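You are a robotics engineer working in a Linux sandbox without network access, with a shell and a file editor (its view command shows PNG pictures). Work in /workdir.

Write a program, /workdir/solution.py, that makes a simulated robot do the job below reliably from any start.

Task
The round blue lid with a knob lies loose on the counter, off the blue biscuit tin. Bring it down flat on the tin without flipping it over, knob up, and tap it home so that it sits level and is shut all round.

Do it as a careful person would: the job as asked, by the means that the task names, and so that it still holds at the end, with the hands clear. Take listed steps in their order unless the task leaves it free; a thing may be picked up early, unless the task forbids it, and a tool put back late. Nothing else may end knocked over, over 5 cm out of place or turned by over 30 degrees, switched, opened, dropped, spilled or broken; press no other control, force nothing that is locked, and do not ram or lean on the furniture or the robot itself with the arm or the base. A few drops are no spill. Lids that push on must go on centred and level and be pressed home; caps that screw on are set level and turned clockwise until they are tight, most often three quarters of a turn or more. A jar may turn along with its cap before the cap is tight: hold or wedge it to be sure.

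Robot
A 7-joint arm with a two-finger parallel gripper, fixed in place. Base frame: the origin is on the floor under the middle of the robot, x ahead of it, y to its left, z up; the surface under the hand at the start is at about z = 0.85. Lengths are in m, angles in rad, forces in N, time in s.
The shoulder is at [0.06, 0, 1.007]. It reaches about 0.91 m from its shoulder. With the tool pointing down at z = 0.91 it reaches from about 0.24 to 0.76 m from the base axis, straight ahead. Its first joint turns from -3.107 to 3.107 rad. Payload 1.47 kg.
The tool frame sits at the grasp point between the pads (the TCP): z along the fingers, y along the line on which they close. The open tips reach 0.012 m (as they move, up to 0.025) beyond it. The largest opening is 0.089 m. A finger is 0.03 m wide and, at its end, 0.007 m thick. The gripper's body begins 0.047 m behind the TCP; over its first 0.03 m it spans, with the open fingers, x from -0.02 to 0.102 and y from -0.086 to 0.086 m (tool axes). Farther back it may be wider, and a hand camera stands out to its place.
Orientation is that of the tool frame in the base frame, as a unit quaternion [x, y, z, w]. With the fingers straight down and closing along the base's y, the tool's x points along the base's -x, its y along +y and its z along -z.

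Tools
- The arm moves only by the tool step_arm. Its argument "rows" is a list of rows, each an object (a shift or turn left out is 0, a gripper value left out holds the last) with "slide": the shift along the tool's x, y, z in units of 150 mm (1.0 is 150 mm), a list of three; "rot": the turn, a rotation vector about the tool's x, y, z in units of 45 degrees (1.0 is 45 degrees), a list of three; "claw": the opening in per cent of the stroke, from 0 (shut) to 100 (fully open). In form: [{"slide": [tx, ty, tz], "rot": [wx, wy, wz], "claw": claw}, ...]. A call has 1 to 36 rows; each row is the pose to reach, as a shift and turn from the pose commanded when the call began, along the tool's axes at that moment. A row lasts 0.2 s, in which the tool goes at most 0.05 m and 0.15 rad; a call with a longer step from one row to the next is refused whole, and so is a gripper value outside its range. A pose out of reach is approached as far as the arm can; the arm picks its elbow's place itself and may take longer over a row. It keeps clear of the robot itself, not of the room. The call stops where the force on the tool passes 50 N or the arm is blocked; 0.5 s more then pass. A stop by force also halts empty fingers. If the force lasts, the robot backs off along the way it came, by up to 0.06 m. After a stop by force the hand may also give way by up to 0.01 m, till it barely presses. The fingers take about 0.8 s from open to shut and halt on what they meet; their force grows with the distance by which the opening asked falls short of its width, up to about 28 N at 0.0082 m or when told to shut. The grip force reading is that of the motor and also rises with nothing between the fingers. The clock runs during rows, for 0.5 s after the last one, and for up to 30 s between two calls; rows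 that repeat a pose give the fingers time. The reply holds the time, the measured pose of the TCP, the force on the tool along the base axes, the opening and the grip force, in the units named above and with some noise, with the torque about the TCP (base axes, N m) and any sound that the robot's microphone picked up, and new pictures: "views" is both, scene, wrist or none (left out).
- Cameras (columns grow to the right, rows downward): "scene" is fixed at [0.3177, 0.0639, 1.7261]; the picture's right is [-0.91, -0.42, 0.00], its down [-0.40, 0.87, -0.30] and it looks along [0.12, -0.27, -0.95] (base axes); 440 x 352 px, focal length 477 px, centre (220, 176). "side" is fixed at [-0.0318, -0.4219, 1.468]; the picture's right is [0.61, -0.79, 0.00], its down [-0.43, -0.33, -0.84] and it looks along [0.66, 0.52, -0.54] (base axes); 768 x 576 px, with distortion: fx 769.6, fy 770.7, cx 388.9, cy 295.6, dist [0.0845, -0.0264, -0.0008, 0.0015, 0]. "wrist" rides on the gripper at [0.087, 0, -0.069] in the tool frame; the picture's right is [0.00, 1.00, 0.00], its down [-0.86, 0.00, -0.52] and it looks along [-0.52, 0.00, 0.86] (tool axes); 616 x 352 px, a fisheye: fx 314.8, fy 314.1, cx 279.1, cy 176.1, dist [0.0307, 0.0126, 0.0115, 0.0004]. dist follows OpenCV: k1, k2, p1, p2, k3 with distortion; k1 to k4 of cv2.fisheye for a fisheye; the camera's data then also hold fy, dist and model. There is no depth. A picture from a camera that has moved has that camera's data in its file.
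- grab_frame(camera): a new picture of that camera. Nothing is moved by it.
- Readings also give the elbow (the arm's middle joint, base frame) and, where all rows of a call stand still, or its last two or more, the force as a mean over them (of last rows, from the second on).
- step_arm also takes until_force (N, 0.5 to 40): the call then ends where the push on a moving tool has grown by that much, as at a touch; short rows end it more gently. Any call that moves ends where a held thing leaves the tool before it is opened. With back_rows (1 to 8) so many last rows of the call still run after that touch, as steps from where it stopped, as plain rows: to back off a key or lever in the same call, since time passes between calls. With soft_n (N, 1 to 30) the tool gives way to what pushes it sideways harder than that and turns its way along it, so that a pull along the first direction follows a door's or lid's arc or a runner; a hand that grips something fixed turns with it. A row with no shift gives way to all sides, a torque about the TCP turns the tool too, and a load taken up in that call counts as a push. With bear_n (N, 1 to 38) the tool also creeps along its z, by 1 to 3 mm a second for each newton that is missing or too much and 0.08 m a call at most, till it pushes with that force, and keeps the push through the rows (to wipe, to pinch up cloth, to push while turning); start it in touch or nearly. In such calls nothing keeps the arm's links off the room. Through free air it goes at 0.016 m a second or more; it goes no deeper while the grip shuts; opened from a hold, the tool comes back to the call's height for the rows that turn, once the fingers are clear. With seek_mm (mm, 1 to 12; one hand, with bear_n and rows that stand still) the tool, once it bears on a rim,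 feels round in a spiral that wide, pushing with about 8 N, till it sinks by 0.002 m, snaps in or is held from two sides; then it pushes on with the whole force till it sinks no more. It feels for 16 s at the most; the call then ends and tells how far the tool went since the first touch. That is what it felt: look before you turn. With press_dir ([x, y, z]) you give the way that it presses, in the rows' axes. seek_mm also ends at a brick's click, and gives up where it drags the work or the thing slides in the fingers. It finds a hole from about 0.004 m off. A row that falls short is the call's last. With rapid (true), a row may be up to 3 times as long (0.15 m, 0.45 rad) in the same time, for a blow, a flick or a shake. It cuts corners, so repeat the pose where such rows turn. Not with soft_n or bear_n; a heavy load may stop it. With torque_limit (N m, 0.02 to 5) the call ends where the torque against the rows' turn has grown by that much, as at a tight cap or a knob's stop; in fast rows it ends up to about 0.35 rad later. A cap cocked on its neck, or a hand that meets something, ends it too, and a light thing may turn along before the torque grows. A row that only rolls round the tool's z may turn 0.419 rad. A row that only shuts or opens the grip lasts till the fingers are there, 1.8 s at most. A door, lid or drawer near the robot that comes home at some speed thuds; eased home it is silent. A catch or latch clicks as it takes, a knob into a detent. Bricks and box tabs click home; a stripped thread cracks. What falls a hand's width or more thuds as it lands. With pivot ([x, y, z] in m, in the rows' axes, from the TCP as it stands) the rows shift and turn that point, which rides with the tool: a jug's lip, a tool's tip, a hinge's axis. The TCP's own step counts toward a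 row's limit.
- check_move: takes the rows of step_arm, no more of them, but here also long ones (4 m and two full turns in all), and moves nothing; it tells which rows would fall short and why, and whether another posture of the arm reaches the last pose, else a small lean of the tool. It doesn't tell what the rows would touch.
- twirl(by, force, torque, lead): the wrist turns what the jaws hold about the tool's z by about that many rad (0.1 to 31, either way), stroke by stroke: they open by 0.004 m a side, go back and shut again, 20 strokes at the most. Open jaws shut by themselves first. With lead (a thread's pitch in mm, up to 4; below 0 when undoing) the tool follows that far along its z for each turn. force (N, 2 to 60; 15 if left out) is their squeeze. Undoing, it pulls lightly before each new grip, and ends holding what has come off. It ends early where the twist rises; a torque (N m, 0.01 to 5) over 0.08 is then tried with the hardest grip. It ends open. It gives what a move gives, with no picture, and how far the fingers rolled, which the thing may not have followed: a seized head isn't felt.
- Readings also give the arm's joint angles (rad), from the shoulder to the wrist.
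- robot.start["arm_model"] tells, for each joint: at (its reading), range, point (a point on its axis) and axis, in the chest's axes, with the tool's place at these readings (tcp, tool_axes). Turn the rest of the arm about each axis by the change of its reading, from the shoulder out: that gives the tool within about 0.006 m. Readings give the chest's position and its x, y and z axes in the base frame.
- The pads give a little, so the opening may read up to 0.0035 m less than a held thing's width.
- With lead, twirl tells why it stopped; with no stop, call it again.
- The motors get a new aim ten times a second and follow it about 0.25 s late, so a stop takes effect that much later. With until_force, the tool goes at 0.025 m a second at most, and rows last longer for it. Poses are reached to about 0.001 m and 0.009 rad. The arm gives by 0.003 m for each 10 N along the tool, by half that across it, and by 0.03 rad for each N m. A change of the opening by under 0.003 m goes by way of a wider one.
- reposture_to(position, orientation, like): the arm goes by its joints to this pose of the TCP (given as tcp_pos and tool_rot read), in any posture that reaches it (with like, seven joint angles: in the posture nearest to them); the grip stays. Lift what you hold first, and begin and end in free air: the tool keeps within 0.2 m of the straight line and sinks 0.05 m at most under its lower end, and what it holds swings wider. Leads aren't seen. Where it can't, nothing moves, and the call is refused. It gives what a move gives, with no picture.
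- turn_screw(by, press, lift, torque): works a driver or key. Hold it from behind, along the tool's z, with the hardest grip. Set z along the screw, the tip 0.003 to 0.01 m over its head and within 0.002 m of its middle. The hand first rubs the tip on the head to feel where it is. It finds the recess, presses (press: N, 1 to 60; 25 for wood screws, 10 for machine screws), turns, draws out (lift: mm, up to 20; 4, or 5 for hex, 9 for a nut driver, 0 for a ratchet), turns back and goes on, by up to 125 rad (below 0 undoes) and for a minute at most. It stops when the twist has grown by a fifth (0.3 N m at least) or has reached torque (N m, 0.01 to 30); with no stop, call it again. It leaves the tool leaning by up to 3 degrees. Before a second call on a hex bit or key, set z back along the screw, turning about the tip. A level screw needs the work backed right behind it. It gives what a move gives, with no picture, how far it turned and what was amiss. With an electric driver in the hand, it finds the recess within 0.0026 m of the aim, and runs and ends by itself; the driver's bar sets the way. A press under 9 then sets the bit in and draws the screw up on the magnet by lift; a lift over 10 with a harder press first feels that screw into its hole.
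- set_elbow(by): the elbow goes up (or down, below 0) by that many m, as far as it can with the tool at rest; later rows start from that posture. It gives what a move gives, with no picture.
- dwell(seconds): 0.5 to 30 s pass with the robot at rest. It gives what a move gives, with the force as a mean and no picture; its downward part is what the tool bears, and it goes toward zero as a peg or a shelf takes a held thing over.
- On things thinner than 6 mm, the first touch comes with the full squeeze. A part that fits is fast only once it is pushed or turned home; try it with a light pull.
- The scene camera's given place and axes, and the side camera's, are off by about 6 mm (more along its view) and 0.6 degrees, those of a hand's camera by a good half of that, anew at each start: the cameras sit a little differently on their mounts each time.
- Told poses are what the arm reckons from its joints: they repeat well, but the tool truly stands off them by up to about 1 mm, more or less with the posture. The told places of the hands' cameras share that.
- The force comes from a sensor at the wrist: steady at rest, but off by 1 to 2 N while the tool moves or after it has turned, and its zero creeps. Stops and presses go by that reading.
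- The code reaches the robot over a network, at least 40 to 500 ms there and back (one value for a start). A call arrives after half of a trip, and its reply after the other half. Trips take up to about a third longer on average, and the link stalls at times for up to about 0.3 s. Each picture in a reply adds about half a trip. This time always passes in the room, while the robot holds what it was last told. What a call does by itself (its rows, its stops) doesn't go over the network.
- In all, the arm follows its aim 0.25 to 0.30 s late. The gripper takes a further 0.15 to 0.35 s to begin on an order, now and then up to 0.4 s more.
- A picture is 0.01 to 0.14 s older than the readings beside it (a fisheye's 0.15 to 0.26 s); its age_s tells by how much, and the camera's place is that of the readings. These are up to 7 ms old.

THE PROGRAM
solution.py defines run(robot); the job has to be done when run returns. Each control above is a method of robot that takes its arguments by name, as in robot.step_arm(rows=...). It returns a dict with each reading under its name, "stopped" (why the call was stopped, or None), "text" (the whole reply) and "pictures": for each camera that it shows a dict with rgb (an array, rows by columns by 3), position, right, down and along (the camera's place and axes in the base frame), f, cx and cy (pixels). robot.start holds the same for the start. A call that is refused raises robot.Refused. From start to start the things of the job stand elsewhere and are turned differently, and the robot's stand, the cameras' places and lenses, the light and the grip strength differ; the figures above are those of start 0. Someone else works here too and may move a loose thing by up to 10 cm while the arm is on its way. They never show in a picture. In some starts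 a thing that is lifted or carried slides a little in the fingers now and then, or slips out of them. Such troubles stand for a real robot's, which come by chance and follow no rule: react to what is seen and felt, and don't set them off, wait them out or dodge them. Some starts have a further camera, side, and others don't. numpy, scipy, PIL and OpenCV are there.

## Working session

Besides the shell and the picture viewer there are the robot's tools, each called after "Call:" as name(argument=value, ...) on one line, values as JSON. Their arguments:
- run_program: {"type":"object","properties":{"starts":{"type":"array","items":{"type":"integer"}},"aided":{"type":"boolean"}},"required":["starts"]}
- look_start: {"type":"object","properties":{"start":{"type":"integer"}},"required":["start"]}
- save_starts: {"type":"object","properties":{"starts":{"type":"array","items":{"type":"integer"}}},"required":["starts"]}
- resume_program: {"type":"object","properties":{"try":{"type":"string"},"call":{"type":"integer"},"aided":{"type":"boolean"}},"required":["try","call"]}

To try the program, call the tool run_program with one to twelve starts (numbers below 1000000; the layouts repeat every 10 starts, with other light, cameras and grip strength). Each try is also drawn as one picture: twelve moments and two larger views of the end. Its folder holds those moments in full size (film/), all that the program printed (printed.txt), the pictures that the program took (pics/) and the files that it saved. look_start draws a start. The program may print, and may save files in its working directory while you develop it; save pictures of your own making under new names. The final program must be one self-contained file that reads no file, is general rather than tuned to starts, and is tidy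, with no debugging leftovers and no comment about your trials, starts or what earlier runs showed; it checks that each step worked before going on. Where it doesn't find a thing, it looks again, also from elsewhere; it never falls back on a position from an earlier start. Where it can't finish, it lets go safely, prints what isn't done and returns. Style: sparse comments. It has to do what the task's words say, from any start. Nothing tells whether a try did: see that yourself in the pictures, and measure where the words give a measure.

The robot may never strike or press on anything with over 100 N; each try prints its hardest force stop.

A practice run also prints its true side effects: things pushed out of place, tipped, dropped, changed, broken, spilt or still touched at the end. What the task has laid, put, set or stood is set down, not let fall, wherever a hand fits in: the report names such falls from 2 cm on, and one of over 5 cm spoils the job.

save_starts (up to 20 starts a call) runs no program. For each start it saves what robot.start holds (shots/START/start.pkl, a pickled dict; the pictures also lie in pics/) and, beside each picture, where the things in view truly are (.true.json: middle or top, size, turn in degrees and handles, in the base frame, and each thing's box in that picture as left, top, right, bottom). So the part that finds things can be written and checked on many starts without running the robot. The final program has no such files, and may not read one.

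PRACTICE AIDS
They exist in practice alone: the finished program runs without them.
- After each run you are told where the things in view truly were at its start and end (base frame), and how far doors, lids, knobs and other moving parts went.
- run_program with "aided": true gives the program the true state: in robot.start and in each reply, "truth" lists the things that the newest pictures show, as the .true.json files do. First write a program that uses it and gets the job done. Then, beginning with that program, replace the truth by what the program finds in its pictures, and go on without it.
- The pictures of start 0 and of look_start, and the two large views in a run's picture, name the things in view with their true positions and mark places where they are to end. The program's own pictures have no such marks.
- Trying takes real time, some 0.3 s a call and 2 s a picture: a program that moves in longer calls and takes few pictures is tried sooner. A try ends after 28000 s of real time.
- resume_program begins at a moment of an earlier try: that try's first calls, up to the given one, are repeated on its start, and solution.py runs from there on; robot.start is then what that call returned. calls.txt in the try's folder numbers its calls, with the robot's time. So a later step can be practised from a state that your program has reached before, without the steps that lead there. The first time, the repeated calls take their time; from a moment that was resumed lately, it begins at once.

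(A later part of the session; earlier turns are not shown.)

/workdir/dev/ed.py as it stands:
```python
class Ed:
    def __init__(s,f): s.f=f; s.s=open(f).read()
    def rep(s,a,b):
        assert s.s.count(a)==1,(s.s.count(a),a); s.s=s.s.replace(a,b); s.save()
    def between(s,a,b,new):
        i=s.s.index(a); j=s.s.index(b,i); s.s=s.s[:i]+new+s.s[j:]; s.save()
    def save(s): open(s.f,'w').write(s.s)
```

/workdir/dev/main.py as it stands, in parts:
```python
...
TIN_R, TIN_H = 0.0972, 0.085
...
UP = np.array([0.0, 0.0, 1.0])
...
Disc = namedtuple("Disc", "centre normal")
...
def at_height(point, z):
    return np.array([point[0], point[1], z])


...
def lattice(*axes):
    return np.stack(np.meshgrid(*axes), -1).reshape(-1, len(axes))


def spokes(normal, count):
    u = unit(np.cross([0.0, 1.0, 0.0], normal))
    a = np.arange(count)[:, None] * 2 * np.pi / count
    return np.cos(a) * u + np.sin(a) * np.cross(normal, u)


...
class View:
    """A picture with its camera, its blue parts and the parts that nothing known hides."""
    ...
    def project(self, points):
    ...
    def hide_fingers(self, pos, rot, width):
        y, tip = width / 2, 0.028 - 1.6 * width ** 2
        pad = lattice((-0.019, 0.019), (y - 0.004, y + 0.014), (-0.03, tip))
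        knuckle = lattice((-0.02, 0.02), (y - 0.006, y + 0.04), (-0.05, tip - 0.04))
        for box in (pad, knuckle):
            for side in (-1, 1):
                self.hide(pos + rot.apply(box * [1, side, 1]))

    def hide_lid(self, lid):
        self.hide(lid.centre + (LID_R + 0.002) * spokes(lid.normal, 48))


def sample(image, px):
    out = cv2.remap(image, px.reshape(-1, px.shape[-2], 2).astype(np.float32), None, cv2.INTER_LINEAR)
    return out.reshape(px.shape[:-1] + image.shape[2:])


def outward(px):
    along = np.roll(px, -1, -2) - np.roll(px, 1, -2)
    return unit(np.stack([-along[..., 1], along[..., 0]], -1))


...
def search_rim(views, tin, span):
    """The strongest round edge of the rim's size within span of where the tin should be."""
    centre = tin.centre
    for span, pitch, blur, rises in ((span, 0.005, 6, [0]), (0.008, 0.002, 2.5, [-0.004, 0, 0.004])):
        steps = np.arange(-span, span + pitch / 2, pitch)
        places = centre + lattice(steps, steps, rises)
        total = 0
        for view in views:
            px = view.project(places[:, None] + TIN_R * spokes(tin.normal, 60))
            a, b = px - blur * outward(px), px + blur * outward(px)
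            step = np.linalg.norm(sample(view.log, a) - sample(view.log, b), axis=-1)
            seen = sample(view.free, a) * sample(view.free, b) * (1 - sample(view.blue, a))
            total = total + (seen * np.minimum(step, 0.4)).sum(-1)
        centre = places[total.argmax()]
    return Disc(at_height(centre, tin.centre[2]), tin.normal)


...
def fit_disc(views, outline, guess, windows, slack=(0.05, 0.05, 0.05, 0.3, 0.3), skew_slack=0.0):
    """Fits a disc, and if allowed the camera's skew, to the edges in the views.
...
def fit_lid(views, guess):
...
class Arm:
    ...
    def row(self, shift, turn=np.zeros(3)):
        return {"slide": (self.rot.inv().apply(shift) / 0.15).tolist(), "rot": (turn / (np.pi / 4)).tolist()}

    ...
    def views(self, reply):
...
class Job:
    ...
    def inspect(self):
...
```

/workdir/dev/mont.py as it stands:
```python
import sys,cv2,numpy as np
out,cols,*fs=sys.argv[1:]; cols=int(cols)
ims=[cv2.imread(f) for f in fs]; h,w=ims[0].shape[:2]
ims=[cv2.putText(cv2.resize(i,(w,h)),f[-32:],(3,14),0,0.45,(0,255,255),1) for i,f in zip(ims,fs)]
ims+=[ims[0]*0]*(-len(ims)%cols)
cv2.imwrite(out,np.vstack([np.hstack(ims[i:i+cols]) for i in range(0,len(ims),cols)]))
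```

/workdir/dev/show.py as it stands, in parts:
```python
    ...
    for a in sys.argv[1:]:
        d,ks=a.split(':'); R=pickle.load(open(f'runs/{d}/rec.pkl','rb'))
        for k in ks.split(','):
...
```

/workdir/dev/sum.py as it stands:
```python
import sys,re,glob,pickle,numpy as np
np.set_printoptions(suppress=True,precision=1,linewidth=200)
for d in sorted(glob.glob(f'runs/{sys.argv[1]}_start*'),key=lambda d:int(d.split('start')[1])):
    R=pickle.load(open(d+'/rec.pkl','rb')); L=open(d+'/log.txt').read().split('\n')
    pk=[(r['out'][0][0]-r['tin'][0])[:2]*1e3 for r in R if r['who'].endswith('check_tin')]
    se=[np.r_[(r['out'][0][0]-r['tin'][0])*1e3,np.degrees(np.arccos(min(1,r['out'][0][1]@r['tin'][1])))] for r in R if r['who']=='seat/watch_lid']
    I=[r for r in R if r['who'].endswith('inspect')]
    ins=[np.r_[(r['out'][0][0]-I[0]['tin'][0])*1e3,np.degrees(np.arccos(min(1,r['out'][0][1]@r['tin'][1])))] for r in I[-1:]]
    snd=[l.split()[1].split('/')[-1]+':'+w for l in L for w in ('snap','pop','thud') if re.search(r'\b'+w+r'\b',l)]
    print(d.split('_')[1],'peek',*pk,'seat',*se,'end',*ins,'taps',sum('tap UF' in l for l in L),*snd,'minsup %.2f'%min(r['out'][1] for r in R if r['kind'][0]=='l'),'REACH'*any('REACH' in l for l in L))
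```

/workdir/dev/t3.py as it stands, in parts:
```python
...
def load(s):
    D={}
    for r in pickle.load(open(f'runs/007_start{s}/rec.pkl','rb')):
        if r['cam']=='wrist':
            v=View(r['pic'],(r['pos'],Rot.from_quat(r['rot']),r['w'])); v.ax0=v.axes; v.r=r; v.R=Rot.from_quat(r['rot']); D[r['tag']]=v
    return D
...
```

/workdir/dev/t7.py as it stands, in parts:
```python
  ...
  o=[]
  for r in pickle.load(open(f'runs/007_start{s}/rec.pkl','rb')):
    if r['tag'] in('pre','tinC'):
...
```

Call:
run_program(starts=[9,24,25,26,28,29,36,44])

```text
start 9: the program ran to its end; ended at 118 s after 75 calls; force stops 0; side effects: none; picture: runs/012_start9/film.png
truly, at the start (base frame, m): biscuit tin middle [0.671, -0.029, 0.894], turned -171.0 degrees; lid middle [0.59, -0.34, 0.867], turned -90.0 degrees; microwave high power button middle [0.695, 0.153, 1.043], slid to -0.0 (shut 0.0, open 0.001); microwave 10 s button middle [0.695, 0.16, 0.994], slid to -0.0 (shut 0.0, open 0.001); microwave medium power button middle [0.695, 0.181, 1.043], slid to -0.0 (shut 0.0, open 0.001); microwave start button middle [0.695, 0.16, 0.961], slid to -0.0 (shut 0.0, open 0.001)
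truly, at the end (base frame, m): biscuit tin middle [0.671, -0.044, 0.894], turned -172.0 degrees; lid middle [0.671, -0.044, 0.939], turned -61.0 degrees; microwave high power button middle [0.695, 0.153, 1.043], slid to -0.0 (shut 0.0, open 0.001); microwave 10 s button middle [0.695, 0.16, 0.994], slid to -0.0 (shut 0.0, open 0.001); microwave medium power button middle [0.695, 0.181, 1.043], slid to -0.0 (shut 0.0, open 0.001); microwave start button middle [0.695, 0.16, 0.961], slid to -0.0 (shut 0.0, open 0.001); microwave low power button middle [0.695, 0.209, 1.043], slid to -0.0 (shut 0.0, open 0.001); microwave 1 min button middle [0.695, 0.202, 0.994], slid to -0.0 (shut 0.0, open 0.001); microwave stop button middle [0.695, 0.202, 0.961], slid to -0.0 (shut 0.0, open 0.001)
truly, parts that move: microwave high power button slides from 0 (shut) to 1 (open) mm: -0 at the start, -0 to -0 on the way, -0 at the end; microwave 10 s button slides from 0 (shut) to 1 (open) mm: -0 at the start, -0 to -0 on the way, -0 at the end; microwave medium power button slides from 0 (shut) to 1 (open) mm: -0 at the start, -0 to -0 on the way, -0 at the end; microwave start button slides from 0 (shut) to 1 (open) mm: -0 at the start, -0 to -0 on the way, -0 at the end; microwave 1 min button slides from 0 (shut) to 1 (open) mm: -0 at the start, -0 to -0 on the way, -0 at the end; microwave low power button slides from 0 (shut) to 1 (open) mm: -0 at the start, -0 to -0 on the way, -0 at the end; microwave stop button slides from 0 (shut) to 1 (open) mm: -0 at the start, -0 to -0 on the way, -0 at the end; microwave door turns from 0 (shut) to 100 (open) degrees: 0 at the start, 0 to 0 on the way, 0 at the end
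The lid is on the tin, level and tapped home.
kdir/runs/012_start9 t 117.5 latched True

start 24: the program ran to its end; ended at 115 s after 66 calls; force stops 0; side effects: none; picture: runs/012_start24/film.png
truly, at the start (base frame, m): biscuit tin middle [0.643, 0.006, 0.893], turned 7.0 degrees; lid middle [0.64, -0.24, 0.867], turned -90.0 degrees
truly, at the end (base frame, m): biscuit tin middle [0.645, -0.02, 0.893], turned -9.0 degrees; lid middle [0.645, -0.02, 0.94], turned -65.0 degrees
truly, parts that move: microwave high power button slides from 0 (shut) to 1 (open) mm: -0 at the start, -0 to -0 on the way, -0 at the end; microwave 10 s button slides from 0 (shut) to 1 (open) mm: -0 at the start, -0 to -0 on the way, -0 at the end; microwave start button slides from 0 (shut) to 1 (open) mm: -0 at the start, -0 to -0 on the way, -0 at the end; microwave medium power button slides from 0 (shut) to 1 (open) mm: -0 at the start, -0 to -0 on the way, -0 at the end; microwave 1 min button slides from 0 (shut) to 1 (open) mm: -0 at the start, -0 to -0 on the way, -0 at the end; microwave low power button slides from 0 (shut) to 1 (open) mm: -0 at the start, -0 to -0 on the way, -0 at the end; microwave stop button slides from 0 (shut) to 1 (open) mm: -0 at the start, -0 to -0 on the way, -0 at the end
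The lid is on the tin, level and tapped home.
dir/runs/012_start24 t 114.5 latched True

start 25: the program ran to its end; ended at 110 s after 55 calls; force stops 0; side effects: none; picture: runs/012_start25/film.png
truly, at the start (base frame, m): biscuit tin middle [0.64, 0.012, 0.893], turned 54.0 degrees
truly, at the end (base frame, m): biscuit tin middle [0.642, 0.012, 0.893], turned 53.0 degrees; lid middle [0.642, 0.012, 0.94], turned -63.0 degrees; microwave high power button middle [0.745, 0.203, 1.043], slid to -0.0 (shut 0.0, open 0.001); microwave 10 s button middle [0.745, 0.21, 0.994], slid to -0.0 (shut 0.0, open 0.001); microwave medium power button middle [0.745, 0.231, 1.043], slid to -0.0 (shut 0.0, open 0.001)
truly, parts that move: microwave high power button slides from 0 (shut) to 1 (open) mm: -0 at the start, -0 to -0 on the way, -0 at the end; microwave 10 s button slides from 0 (shut) to 1 (open) mm: -0 at the start, -0 to -0 on the way, -0 at the end; microwave start button slides from 0 (shut) to 1 (open) mm: -0 at the start, -0 to -0 on the way, -0 at the end; microwave medium power button slides from 0 (shut) to 1 (open) mm: -0 at the start, -0 to -0 on the way, -0 at the end; microwave 1 min button slides from 0 (shut) to 1 (open) mm: -0 at the start, -0 to -0 on the way, -0 at the end; microwave low power button slides from 0 (shut) to 1 (open) mm: -0 at the start, -0 to -0 on the way, -0 at the end; microwave stop button slides from 0 (shut) to 1 (open) mm: -0 at the start, -0 to -0 on the way, -0 at the end; microwave door turns from 0 (shut) to 100 (open) degrees: 0 at the start, 0 to 0 on the way, 0 at the end
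The lid is on the tin, level and tapped home.
dir/runs/012_start25 t 109.8 latched True

start 26: the program ran to its end; ended at 101 s after 66 calls; force stops 0; side effects: none; picture: runs/012_start26/film.png
truly, at the start (base frame, m): biscuit tin middle [0.697, -0.044, 0.894], turned 115.0 degrees
truly, at the end (base frame, m): biscuit tin middle [0.697, -0.064, 0.894], turned 107.0 degrees; lid middle [0.697, -0.064, 0.939], turned -66.0 degrees; microwave high power button middle [0.745, 0.153, 1.043], slid to -0.0 (shut 0.0, open 0.001); microwave 10 s button middle [0.745, 0.16, 0.994], slid to -0.0 (shut 0.0, open 0.001); microwave medium power button middle [0.745, 0.181, 1.043], slid to -0.0 (shut 0.0, open 0.001)
truly, parts that move: microwave high power button slides from 0 (shut) to 1 (open) mm: -0 at the start, -0 to -0 on the way, -0 at the end; microwave 10 s button slides from 0 (shut) to 1 (open) mm: -0 at the start, -0 to -0 on the way, -0 at the end; microwave start button slides from 0 (shut) to 1 (open) mm: -0 at the start, -0 to -0 on the way, -0 at the end; microwave medium power button slides from 0 (shut) to 1 (open) mm: -0 at the start, -0 to -0 on the way, -0 at the end; microwave 1 min button slides from 0 (shut) to 1 (open) mm: -0 at the start, -0 to -0 on the way, -0 at the end; microwave low power button slides from 0 (shut) to 1 (open) mm: -0 at the start, -0 to -0 on the way, -0 at the end; microwave stop button slides from 0 (shut) to 1 (open) mm: -0 at the start, -0 to -0 on the way, -0 at the end
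The lid is on the tin, level and tapped home.
dir/runs/012_start26 t 101.1 latched True

start 28: the program ran to its end; ended at 89 s after 59 calls; force stops 0; side effects: none; picture: runs/012_start28/film.png
truly, at the start (base frame, m): biscuit tin middle [0.64, -0.112, 0.894], turned -92.0 degrees; microwave high power button middle [0.695, 0.153, 1.043], slid to -0.0 (shut 0.0, open 0.001); microwave medium power button middle [0.695, 0.181, 1.043], slid to -0.0 (shut 0.0, open 0.001); microwave low power button middle [0.695, 0.209, 1.043], slid to -0.0 (shut 0.0, open 0.001); microwave 10 s button middle [0.695, 0.16, 0.994], slid to -0.0 (shut 0.0, open 0.001); microwave 1 min button middle [0.695, 0.202, 0.994], slid to -0.0 (shut 0.0, open 0.001); microwave start button middle [0.695, 0.16, 0.961], slid to -0.0 (shut 0.0, open 0.001); microwave stop button middle [0.695, 0.202, 0.961], slid to -0.0 (shut 0.0, open 0.001)
truly, at the end (base frame, m): biscuit tin middle [0.644, -0.113, 0.894], turned -91.0 degrees; lid middle [0.643, -0.113, 0.94], turned -69.0 degrees; microwave high power button middle [0.695, 0.153, 1.043], slid to -0.0 (shut 0.0, open 0.001); microwave 10 s button middle [0.695, 0.16, 0.994], slid to -0.0 (shut 0.0, open 0.001); microwave medium power button middle [0.695, 0.181, 1.043], slid to -0.0 (shut 0.0, open 0.001); microwave start button middle [0.695, 0.16, 0.961], slid to -0.0 (shut 0.0, open 0.001); microwave low power button middle [0.695, 0.209, 1.043], slid to -0.0 (shut 0.0, open 0.001); microwave 1 min button middle [0.695, 0.202, 0.994], slid to -0.0 (shut 0.0, open 0.001); microwave stop button middle [0.695, 0.202, 0.961], slid to -0.0 (shut 0.0, open 0.001)
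truly, parts that move: microwave high power button slides from 0 (shut) to 1 (open) mm: -0 at the start, -0 to -0 on the way, -0 at the end; microwave medium power button slides from 0 (shut) to 1 (open) mm: -0 at the start, -0 to -0 on the way, -0 at the end; microwave low power button slides from 0 (shut) to 1 (open) mm: -0 at the start, -0 to -0 on the way, -0 at the end; microwave 10 s button slides from 0 (shut) to 1 (open) mm: -0 at the start, -0 to -0 on the way, -0 at the end; microwave 1 min button slides from 0 (shut) to 1 (open) mm: -0 at the start, -0 to -0 on the way, -0 at the end; microwave start button slides from 0 (shut) to 1 (open) mm: -0 at the start, -0 to -0 on the way, -0 at the end; microwave stop button slides from 0 (shut) to 1 (open) mm: -0 at the start, -0 to -0 on the way, -0 at the end
The lid is on the tin, level and tapped home.
dir/runs/012_start28 t 88.8 latched True

start 29: the program ran to its end; ended at 642 s after 461 calls; force stops 0; side effects: none; picture: runs/012_start29/film.png
truly, at the start (base frame, m): biscuit tin middle [0.671, -0.029, 0.894], turned -171.0 degrees; microwave high power button middle [0.695, 0.153, 1.043], slid to -0.0 (shut 0.0, open 0.001)
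truly, at the end (base frame, m): biscuit tin middle [0.671, -0.029, 0.894], turned -171.0 degrees; lid middle [0.595, -0.349, 0.868], turned -95.0 degrees; microwave high power button middle [0.695, 0.153, 1.043], slid to -0.0 (shut 0.0, open 0.001); microwave 10 s button middle [0.695, 0.16, 0.994], slid to -0.0 (shut 0.0, open 0.001); microwave medium power button middle [0.695, 0.181, 1.043], slid to -0.0 (shut 0.0, open 0.001); microwave start button middle [0.695, 0.16, 0.961], slid to -0.0 (shut 0.0, open 0.001)
truly, parts that move: microwave high power button slides from 0 (shut) to 1 (open) mm: -0 at the start, -0 to -0 on the way, -0 at the end; microwave 10 s button slides from 0 (shut) to 1 (open) mm: -0 at the start, -0 to -0 on the way, -0 at the end; microwave medium power button slides from 0 (shut) to 1 (open) mm: -0 at the start, -0 to -0 on the way, -0 at the end; microwave start button slides from 0 (shut) to 1 (open) mm: -0 at the start, -0 to -0 on the way, -0 at the end; microwave low power button slides from 0 (shut) to 1 (open) mm: -0 at the start, -0 to -0 on the way, -0 at the end; microwave 1 min button slides from 0 (shut) to 1 (open) mm: -0 at the start, -0 to -0 on the way, -0 at the end; microwave stop button slides from 0 (shut) to 1 (open) mm: -0 at the start, -0 to -0 on the way, -0 at the end; microwave door turns from 0 (shut) to 100 (open) degrees: 0 at the start, 0 to 0 on the way, 0 at the end
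Setback: the tin is not where it was
Setback: the tin is not where it was
Setback: the tin is not where it was
Setback: the tin is not where it was
Setback: the tin is not where it was
Setback: the tin is not where it was
Setback: the tin is not where it was
Setback: the tin is not where it was
Not done: the lid is not shut on the tin, as every attempt met a setback.
dir/runs/012_start29 t 642.4 latched False

start 36: the program ran to its end; ended at 84 s after 55 calls; force stops 0; side effects: none; picture: runs/012_start36/film.png
truly, at the start (base frame, m): biscuit tin middle [0.697, -0.044, 0.894], turned 115.0 degrees
truly, at the end (base frame, m): biscuit tin middle [0.699, -0.045, 0.894], turned 115.0 degrees; lid middle [0.699, -0.045, 0.939], turned -63.0 degrees; microwave high power button middle [0.745, 0.153, 1.043], slid to -0.0 (shut 0.0, open 0.001); microwave 10 s button middle [0.745, 0.16, 0.994], slid to -0.0 (shut 0.0, open 0.001); microwave medium power button middle [0.745, 0.181, 1.043], slid to -0.0 (shut 0.0, open 0.001); microwave start button middle [0.745, 0.16, 0.961], slid to -0.0 (shut 0.0, open 0.001)
truly, parts that move: microwave high power button slides from 0 (shut) to 1 (open) mm: -0 at the start, -0 to -0 on the way, -0 at the end; microwave medium power button slides from 0 (shut) to 1 (open) mm: -0 at the start, -0 to -0 on the way, -0 at the end; microwave 10 s button slides from 0 (shut) to 1 (open) mm: -0 at the start, -0 to -0 on the way, -0 at the end; microwave start button slides from 0 (shut) to 1 (open) mm: -0 at the start, -0 to -0 on the way, -0 at the end; microwave low power button slides from 0 (shut) to 1 (open) mm: -0 at the start, -0 to -0 on the way, -0 at the end; microwave 1 min button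 slides from 0 (shut) to 1 (open) mm: -0 at the start, -0 to -0 on the way, -0 at the end; microwave stop button slides from 0 (shut) to 1 (open) mm: -0 at the start, -0 to -0 on the way, -0 at the end; microwave door turns from 0 (shut) to 100 (open) degrees: 0 at the start, 0 to 0 on the way, 0 at the end
The lid is on the tin, level and tapped home.
dir/runs/012_start36 t 84.3 latched True

start 44: the program ran to its end; ended at 85 s after 55 calls; force stops 0; side effects: none; picture: runs/012_start44/film.png
truly, at the start (base frame, m): biscuit tin middle [0.643, 0.006, 0.893], turned 7.0 degrees; lid middle [0.64, -0.24, 0.867], turned -90.0 degrees
truly, at the end (base frame, m): biscuit tin middle [0.645, 0.006, 0.893], turned 6.0 degrees; lid middle [0.645, 0.006, 0.94], turned -67.0 degrees
truly, parts that move: microwave high power button slides from 0 (shut) to 1 (open) mm: -0 at the start, -0 to -0 on the way, -0 at the end; microwave 10 s button slides from 0 (shut) to 1 (open) mm: -0 at the start, -0 to -0 on the way, -0 at the end; microwave start button slides from 0 (shut) to 1 (open) mm: -0 at the start, -0 to -0 on the way, -0 at the end; microwave medium power button slides from 0 (shut) to 1 (open) mm: -0 at the start, -0 to -0 on the way, -0 at the end; microwave 1 min button slides from 0 (shut) to 1 (open) mm: -0 at the start, -0 to -0 on the way, -0 at the end; microwave low power button slides from 0 (shut) to 1 (open) mm: -0 at the start, -0 to -0 on the way, -0 at the end; microwave stop button slides from 0 (shut) to 1 (open) mm: -0 at the start, -0 to -0 on the way, -0 at the end
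The lid is on the tin, level and tapped home.
dir/runs/012_start44 t 84.9 latched True
```

```bash
cd /workdir; python dev/sum.py 012
```

```text
start9 peek [36.   7.2] [35.9 20.4] [2.3 4.8] seat [ 0.  -0.1  7.2  1.9] [ 0.2 -0.5  4.9  0.5] end [ 0.1 -0.7  3.4  0.7] taps 4 tap:snap minsup 0.42 
start24 peek [ -1.6 -26. ] [-7.6  9.2] seat [ 0.2 -0.5  4.8  0.3] end [3.8 0.3 4.4 0.5] taps 4 tap:snap minsup 0.43 
start25 peek [0.3 0.2] seat [0.5 0.1 4.4 0.4] end [2.7 0.3 4.2 0.2] taps 4 tap:snap minsup 0.38 
start26 peek [38.7 10.5] [-1.9 -5. ] seat [ 0.2 -0.2 15.5  0.8] [ 0.2 -0.3  3.4  0.6] end [ 1.9 -1.2  4.4  0.9] taps 4 seat:snap release:pop tap:snap minsup 0.40 
start28 peek [0.3 0.3] seat [-0.2  0.3  4.5  0.2] end [ 3.9 -0.7  5.   0.2] taps 4 release:snap minsup 0.44 
start29 peek [35.7 10. ] [27.  11.6] [36.5 16.7] [32.7  9.9] [32.1  5.2] [31.8  3.8] [33.3  9.1] [31.7  5.1] [34.4 16.4] [36.7 10.1] [34.7 16.5] [26.  11.2] [33.8 10.8] [34.4 10.8] [32.6  5.1] [34.9  9.7] [36.1 11.3] [35.7 11.1] [34.8 12.2] [34.3 12. ] [33.4 16.6] [34.7 10.6] [34.9 12.4] [35.5 12.1] seat end taps 0 minsup 0.42 
start36 peek [1.3 1.5] seat [-0.1  0.1  4.4  0.2] end [ 1.9 -0.1  3.7  0.2] taps 4 tap:snap minsup 0.43 
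start44 peek [0.2 0.5] seat [ 0.6 -0.3  4.5  0.4] end [3.  0.3 4.9 0.2] taps 4 release:snap minsup 0.42 
```

```bash
cd /workdir; python dev/show.py 012_start9:9 012_start24:9 012_start29:9 012_start36:9 012_start25:9 012_start26:9
```

```text
012_start9:9 9 seat/check_tin [707.6 -23.6 936.5] [-0.84  0.2 ] [0.03 0.06]
012_start24:9 9 seat/check_tin [642.3 -20.8 935.2] [-0.4  -0.06] [0.02 1.02]
012_start29:9 9 seat/check_tin [703.3 -18.2 933.8] [-0.31  0.17] [0.09 0.18]
012_start36:9 9 seat/check_tin [695.7 -42.1 936.5] [-0.19 -0.1 ] [0.12 0.84]
012_start25:9 9 seat/check_tin [641.6  10.2 936.3] [-0.45 -0.06] [0.13 0.92]
012_start26:9 9 seat/check_tin [738.8 -36.4 936.2] [-0.39 -0.1 ] [0.05 0.11]
```

View /tmp/a.png

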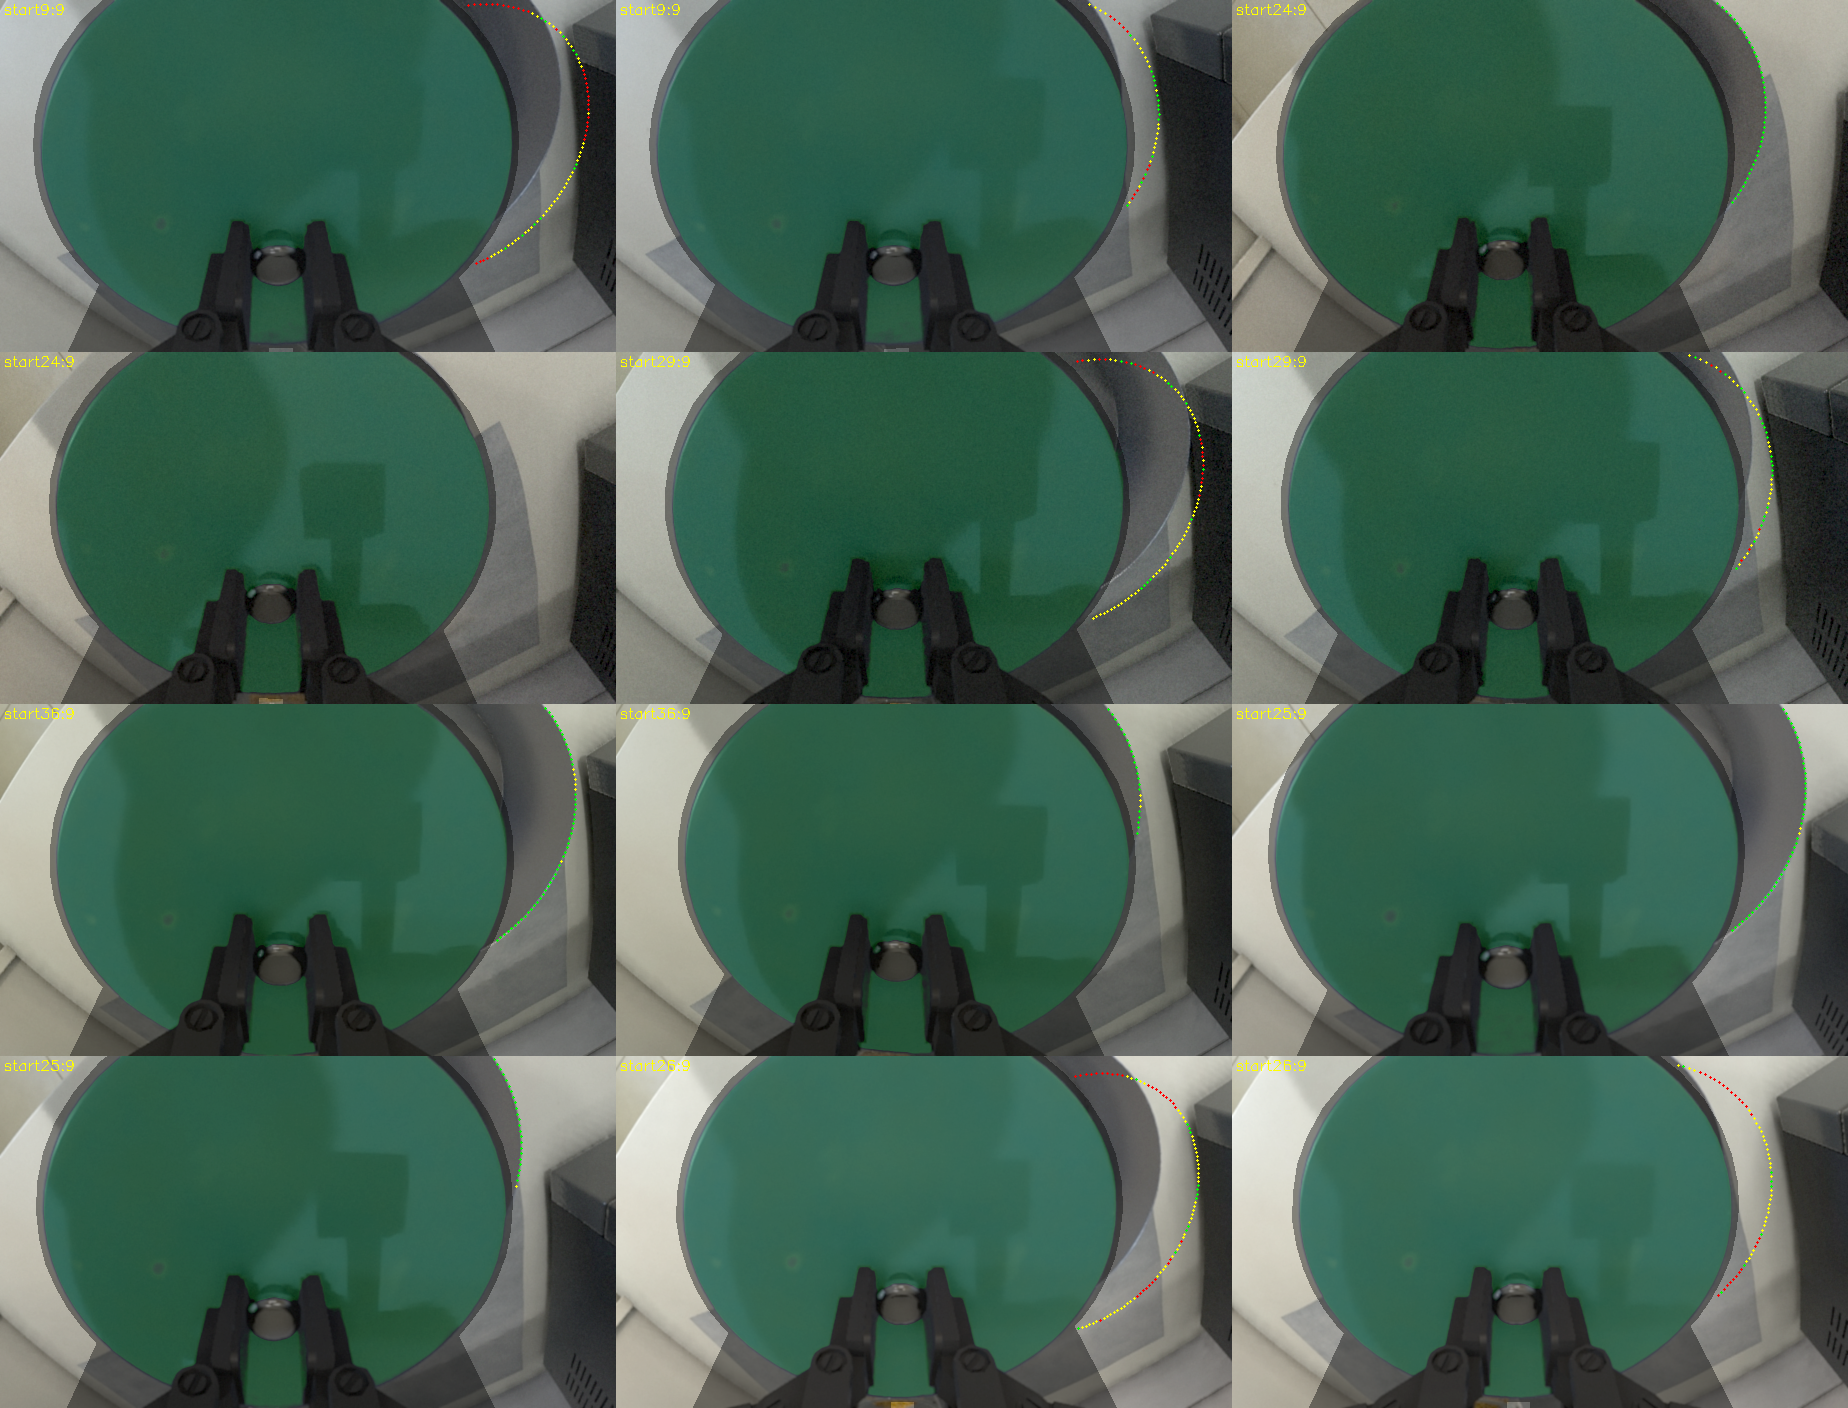

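```bash
cd /workdir; grep -v '  pic' runs/012_start24/log.txt | sed -n '4,24p' | cut -c1-130; for s in 9 26; do grep 'fit#[01] ' runs/012_start$s/log.txt; done; ls runs/012_start24/film runs/012_start24/pics | head -40 | tr '\n' ' '; python dev/mont.py /tmp/a.png 3 $(ls runs/012_start24/pics/*wrist.png | sed -n '2,10p')
```

```text
2.9   [ 346.6  -88.1 1090.1] F [-0.3, -0.2, -0.4] T [0.02, -0.03, 0.0] w 0.0888    
9.6   [ 346.7  -88.5 1090.4] F [-0.6, -0.3, -0.5] T [0.03, -0.08, 0.0] w 0.0888    [-0.253, -0.599, -0.033, 2.224, -0.017, 1.518, 
12.6 measure_tin  [ 601.6  -40.4 1055.1] F [-0.4, -0.1, -0.4] T [0.01, -0.06, 0.0] w 0.0888    
    fit#0 measure_tin rim 1 [641.18   3.12 933.87] [0.04 0.08] sup 0.87 0.96
14.9 measure_tin  [ 633.7   30.6 1053.7] F [-0.4, -0.5, -0.4] T [0.07, -0.04, -0.01] w 0.0888    
17.3 measure_tin  [641.4   2.7 970. ] F [-0.6, -0.3, -0.7] T [0.04, -0.07, 0.01] w 0.0888    
    fit#1 measure_tin rim 3 [643.23   4.   934.65] [-0.4  -0.06] sup 0.67 0.90
19.5 measure_tin  [ 641.6    3.  1035. ] F [-0.2, -0.1, -0.6] T [0.01, -0.01, 0.01] w 0.0888    
22.6 measure_lid  [ 622.6 -236.2 1016.7] F [-0.7, 0.0, -1.1] T [0.0, -0.11, 0.0] w 0.0888    
    fit#2 measure_lid lid 1 [ 639.41 -242.6   866.27] [-0.21 -0.38] sup 0.94 0.94
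25.1 measure_lid  [ 638.7 -242.5  936.2] F [-0.8, -0.1, -0.7] T [0.02, -0.1, -0.01] w 0.0488    
    fit#3 measure_lid lid 2 [ 639.4  -242.59  866.34] [ 0.12 -0.28] sup 0.63 0.94
27.1 pick_up  [ 639.8 -243.2  915.2] F [-0.5, -0.3, -0.9] T [0.05, -0.08, 0.01] w 0.0488    
30.8 pick_up UF [ 640.2 -243.   890.7] F [-0.3, 0.2, 0.5] T [-0.03, 0.0, 0.0] w 0.0488 stopped in row 15: the force on the tool ch
32.1 pick_up  [ 639.9 -242.9  894.3] F [0.2, 0.0, 0.1] T [-0.01, 0.02, -0.01] w 0.0488    
    fit#4 pick_up lid 1 [ 639.45 -242.27  866.04] [ 0.08 -0.24] sup 0.54 0.93
34.6 pick_up  [ 639.9 -243.   894.3] F [-0.1, 0.2, 0.1] T [0.05, -0.13, 0.02] w 0.0212    
    fit#5 pick_up/watch_lid lid 1 [ 638.37 -243.03  866.07] [ 0.06 -0.25] sup 0.47 0.93
37.9 pick_up  [ 639.3 -242.8 1014.8] F [0.8, 0.5, -2.0] T [-0.07, 0.06, -0.03] w 0.0212    
    fit#6 pick_up/watch_lid lid 1 [ 638.51 -242.13  987.58] [-0.37  0.14] sup 0.47 0.92
41.6 seat/check_tin/carry  [ 615.4  -82.8 1015.4] F [0.3, 0.1, -0.9] T [-0.01, 0.03, -0.01] w 0.0212    
    fit#0 measure_tin rim 1 [671.54 -31.11 939.95] [-0.04  0.13] sup 0.87 0.97
    fit#1 measure_tin rim 3 [673.02 -28.81 940.19] [-0.84  0.2 ] sup 0.66 0.96
    fit#0 measure_tin rim 1 [702.78 -44.8  930.89] [-0.08  0.06] sup 0.90 0.99
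    fit#1 measure_tin rim 3 [702.78 -43.26 929.74] [-0.39 -0.1 ] sup 0.65 0.91
runs/012_start24/film: 00_0s.png 01_15s.png 02_23s.png 03_38s.png 04_44s.png 05_55s.png 06_60s.png 07_71s.png 08_77s.png 09_95s.png 10_103s.png 11_115s.png  runs/012_start24/pics: 000_scene.json 000_scene.png 000_side.json 000_side.png 000_wrist.json 000_wrist.png 005_wrist.json 005_wrist.png 008_wrist.json 008_wrist.png 010_wrist.json 010_wrist.png 014_wrist.json 014_wrist.png 016_wrist.json 016_wrist.png 021_wrist.json 021_wrist.png 023_wrist.json 023_wrist.png 026_wrist.json 026_wrist.png 028_wrist.json 028_wrist.png 031_wrist.json 
```

View /tmp/a.png

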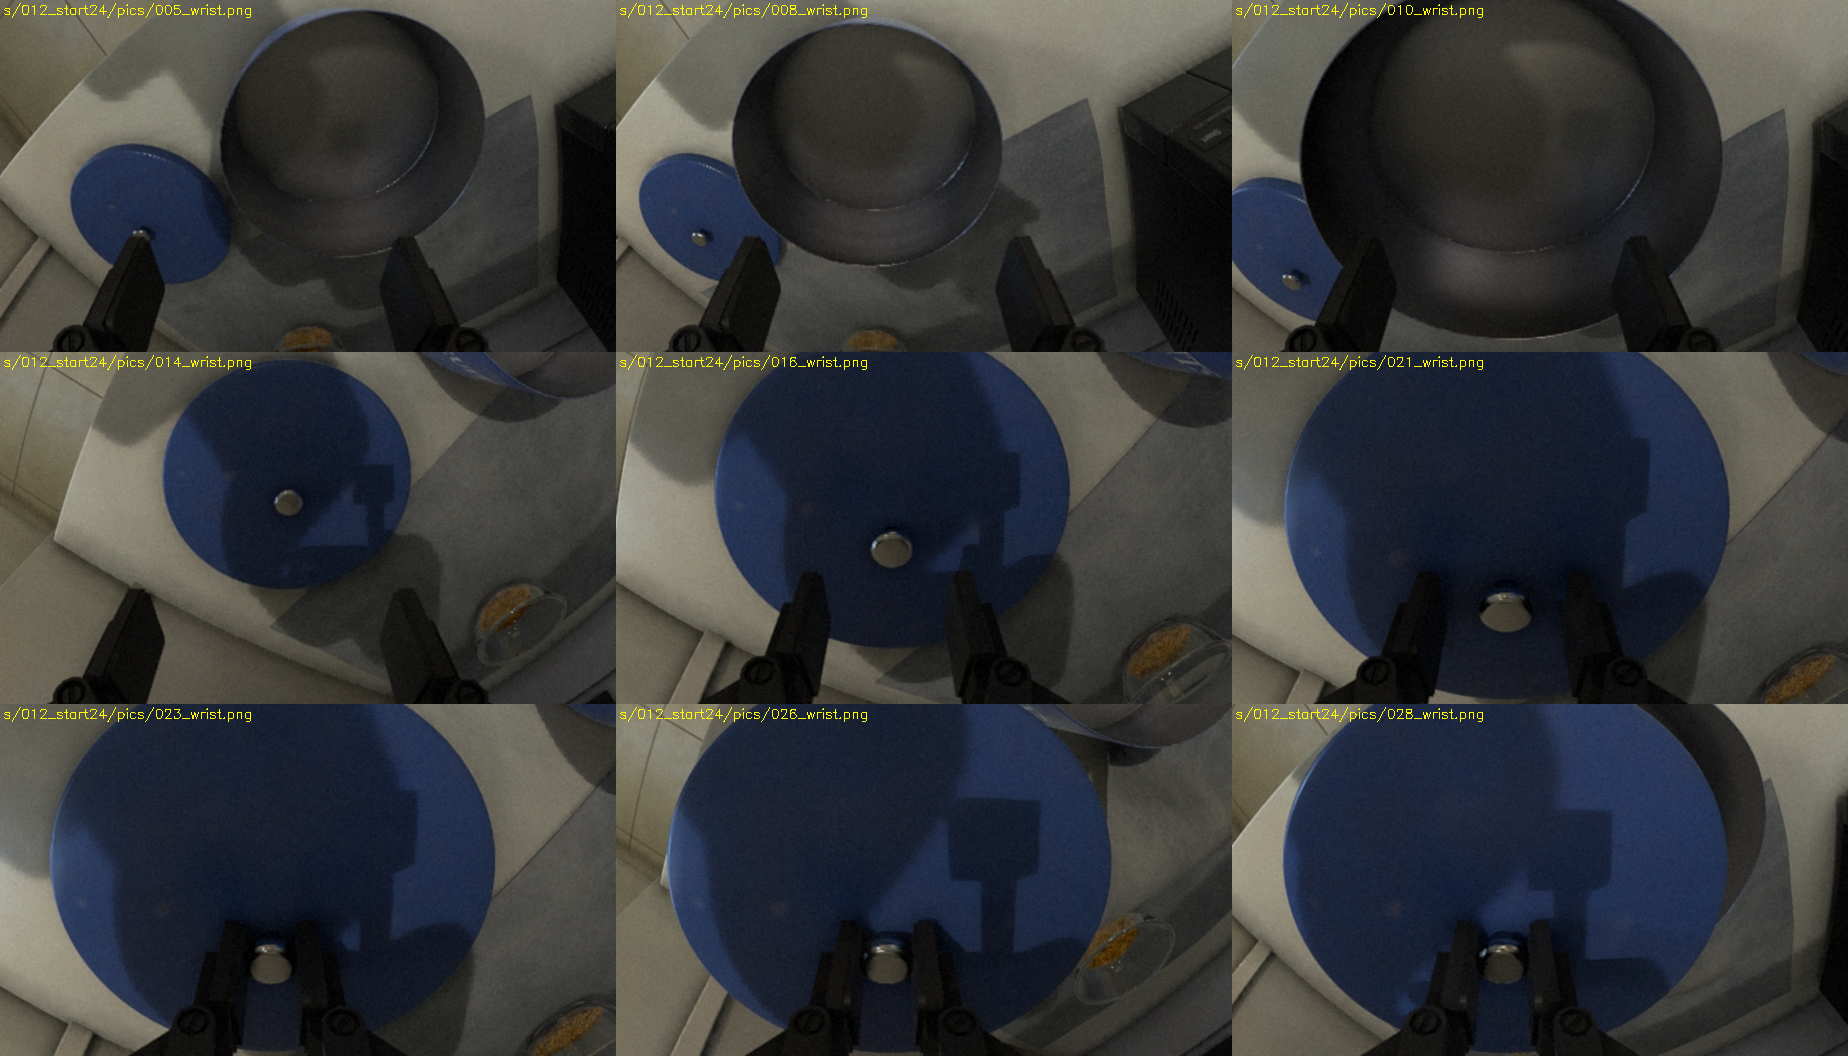

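```bash
cd /workdir; python - <<'E'
import sys; sys.path.insert(0,'dev')
from ed import Ed
e=Ed('dev/main.py')
e.between("def search_rim","def rim_outline",'''def search_rim(view, tin):
    """The place near this one where most of a rim-sized circle runs along an edge."""
    steps = np.arange(-0.12, 0.121, 0.003)
    places = tin.centre + lattice(steps, steps, [-0.003, 0.003])
    px = view.project(places[:, None] + TIN_R * spokes(tin.normal, 72))
    across = 2.5 * outward(px)

    def contrast(step):
        change = sample(view.log, px + step) - sample(view.log, px - step)
        return np.linalg.norm(change, axis=-1)

    edge = np.clip((contrast(across) - 2.5 * contrast(across[..., ::-1] * [1, -1])) / 0.15, 0, 1)
    seen = sample(view.free, px - across) * sample(view.free, px + across)
    total = (seen * (edge * (1 - sample(view.blue, px - 2 * across)) - 0.15)).sum(-1)
    return Disc(at_height(places[total.argmax()], tin.centre[2]), tin.normal)


''')
E
cat > dev/t8.py <<'E'
import sys,pickle,time,glob; sys.path.insert(0,'dev')
from show import *
import inspect
src=inspect.getsource(main.search_rim).replace("    return Disc(at","    far=np.linalg.norm(places-places[total.argmax()],axis=1)>.03; print('%.1f/%.1f'%(total.max(),total[far].max()),end=' ')\n    return Disc(at"); exec(src)
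def t(name,v,T):
    print(name,end=' '); t0=time.time(); g=search_rim(v,T); o=fit_disc([v],rim_outline,g,(10,6,6),slack=(.02,.02,.002,.002,.002))
    print(((g.centre-T.centre)[:2]*1e3).round(),((o[0].centre-T.centre)*1e3).round(1),np.round(o[1:],2),round(time.time()-t0,1))
for d in sorted(glob.glob('runs/01[02]*')):
    R=pickle.load(open(d+'/rec.pkl','rb')); r=[r for r in R if r['who'].endswith('check_tin')][0]
    t(d[5:],views(r)[0],Disc(*r['tin']))
    if '012' in d: t('   C',views(r)[1],Disc(*r['tin']))
for s in (1,3,4,6,8):
  for r in pickle.load(open(f'runs/007_start{s}/rec.pkl','rb')):
    if r['tag'] in('asideA','tinA') and r['cam']=='wrist':
        v=View(r['pic']); v.hide_fingers(r['pos'],Rot.from_quat(r['rot']),r['w'])
        if r['tag']=='asideA': v.hide_lid(fit_lid([v],Disc(r['pos']-[0,0,.028],UP)))
        t(str(s)+r['tag'],v,Disc(at_height(r['truth']['biscuit tin']['centre'],.935),UP))
E
python dev/t8.py
```

```text
010_start14 17.9/7.6 [3. 3.] [-1.1  0.4  1.1] [0.3 1. ] 0.3
010_start15 17.9/10.9 [3. 0.] [-0.1 -0.2  0.7] [0.28 0.98] 0.2
010_start18 18.0/9.0 [6. 0.] [ 0.  -0.2  0.7] [0.29 1.  ] 0.2
010_start2 18.2/6.1 [3. 0.] [0.2 0.1 0.4] [0.3  1.02] 0.2
010_start7 17.9/7.3 [-3.  0.] [0.  0.3 0.7] [0.3 1. ] 0.2
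010_start9 18.3/9.9 [6. 3.] [0.9 0.4 0.2] [0.3 1. ] 0.2
012_start24 15.4/12.3 [  0. -24.] [ -0.3 -24.5  -1.9] [0.26 1.04] 0.2
   C 12.7/6.6 [99. 54.] [98.6 55.4 -2.2] [0.16 0.31] 0.2
012_start25 17.3/11.2 [0. 3.] [ 0.9  1.1 -0.8] [0.28 0.96] 0.2
   C 9.3/9.3 [99. 18.] [98.7 14.9 -0.1] [0.07 0.21] 0.2
012_start26 16.9/9.0 [  0. -18.] [ -1.4 -17.5  -1.9] [0.27 1.  ] 0.2
   C 7.9/6.7 [81. 27.] [77.3 24.4  0.5] [0.07 0.16] 0.2
012_start28 18.7/7.7 [-3. -3.] [-0.7 -0.4  0.8] [0.31 1.02] 0.2
   C 10.3/10.2 [57. 69.] [60.4 67.5  1.9] [0.16 0.39] 0.2
012_start29 15.9/9.1 [3. 3.] [ 2.5  2.9 -1.6] [0.27 0.92] 0.2
   C 9.4/7.8 [6. 3.] [1.4 0.8 0.4] [0.14 1.04] 0.2
012_start36 18.6/12.4 [3. 3.] [ 2.4  2.5 -1.3] [0.27 0.89] 0.2
   C 8.5/8.3 [6. 3.] [ 2.6  1.6 -0.1] [0.12 0.85] 0.2
012_start44 17.4/14.8 [3. 3.] [ 1.3  2.  -1.3] [0.29 1.04] 0.2
   C 14.0/8.9 [99. 54.] [97.9 54.6 -2.9] [0.16 0.32] 0.2
012_start9 14.5/10.2 [ -6. -18.] [ -0.  -13.5  -1.3] [0.26 1.02] 0.2
   C 8.0/7.3 [72.  9.] [65.   8.6  0.2] [0.07 0.2 ] 0.2
1tinA 55.0/17.8 [0. 3.] [-1.   2.7 -1.9] [0.89 0.99] 0.2
1asideA 14.3/11.1 [108. -63.] [107.  -66.3   2.6] [0.17 0.35] 0.2
3tinA 49.1/8.5 [ 0. -3.] [-2.7 -3.4  1.2] [0.9  1.01] 0.2
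3asideA 13.2/7.0 [-3. -3.] [-2.2 -3.  -0.3] [0.22 1.  ] 0.2
4tinA 53.9/11.6 [-6.  3.] [-4.6  2.7  3.5] [0.89 0.99] 0.2
4asideA 9.4/9.4 [ 75. -60.] [ 77.9 -63.9   1.6] [0.09 0.23] 0.2
6tinA 53.0/9.5 [-3. -3.] [-2.6 -3.3  2.7] [0.87 0.99] 0.2
6asideA 9.4/5.9 [-3. -6.] [ 0.2 -2.9  0.4] [0.15 1.  ] 0.2
8tinA 52.7/6.5 [0. 0.] [-0.7  1.5  3.3] [0.91 1.  ] 0.2
8asideA 8.5/6.8 [0. 0.] [4.6 3.2 0.5] [0.14 1.04] 0.2
```

```bash
cd /workdir; cat > dev/t9.py <<'E'
import sys,pickle,time,glob; sys.path.insert(0,'dev')
from show import *
rows=[]
for d in ('012_start25','012_start28','012_start29','012_start36','012_start44','010_start2','010_start7'):
    R=pickle.load(open('runs/'+d+'/rec.pkl','rb')); r=[r for r in R if r['who'].endswith('check_tin')][0]; row=[]
    for v,T in [(v,Disc(*r['tin'])) for v in views(r)]+[(views(R[1])[0],Disc(*R[1]['out'][0]))]:
        px=v.project(T.centre+TIN_R*spokes(T.normal,1000)); n=outward(px); t=np.arange(-8,8,0.16)
        P=(px[None]+t[:,None,None]*n[None])[:,:480]
        im=sample(v.pic['rgb'].astype(np.float32),P); im=255*(im/255)**.7; im[50,::12]=(255,0,0); im[0]=255; im[:,0]=255; row.append(im)
    rows.append(np.hstack(row))
cv2.imwrite('/tmp/a.png',np.vstack(rows)[...,::-1].astype(np.uint8))
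E
python dev/t9.py
```

```text
(no output)
```

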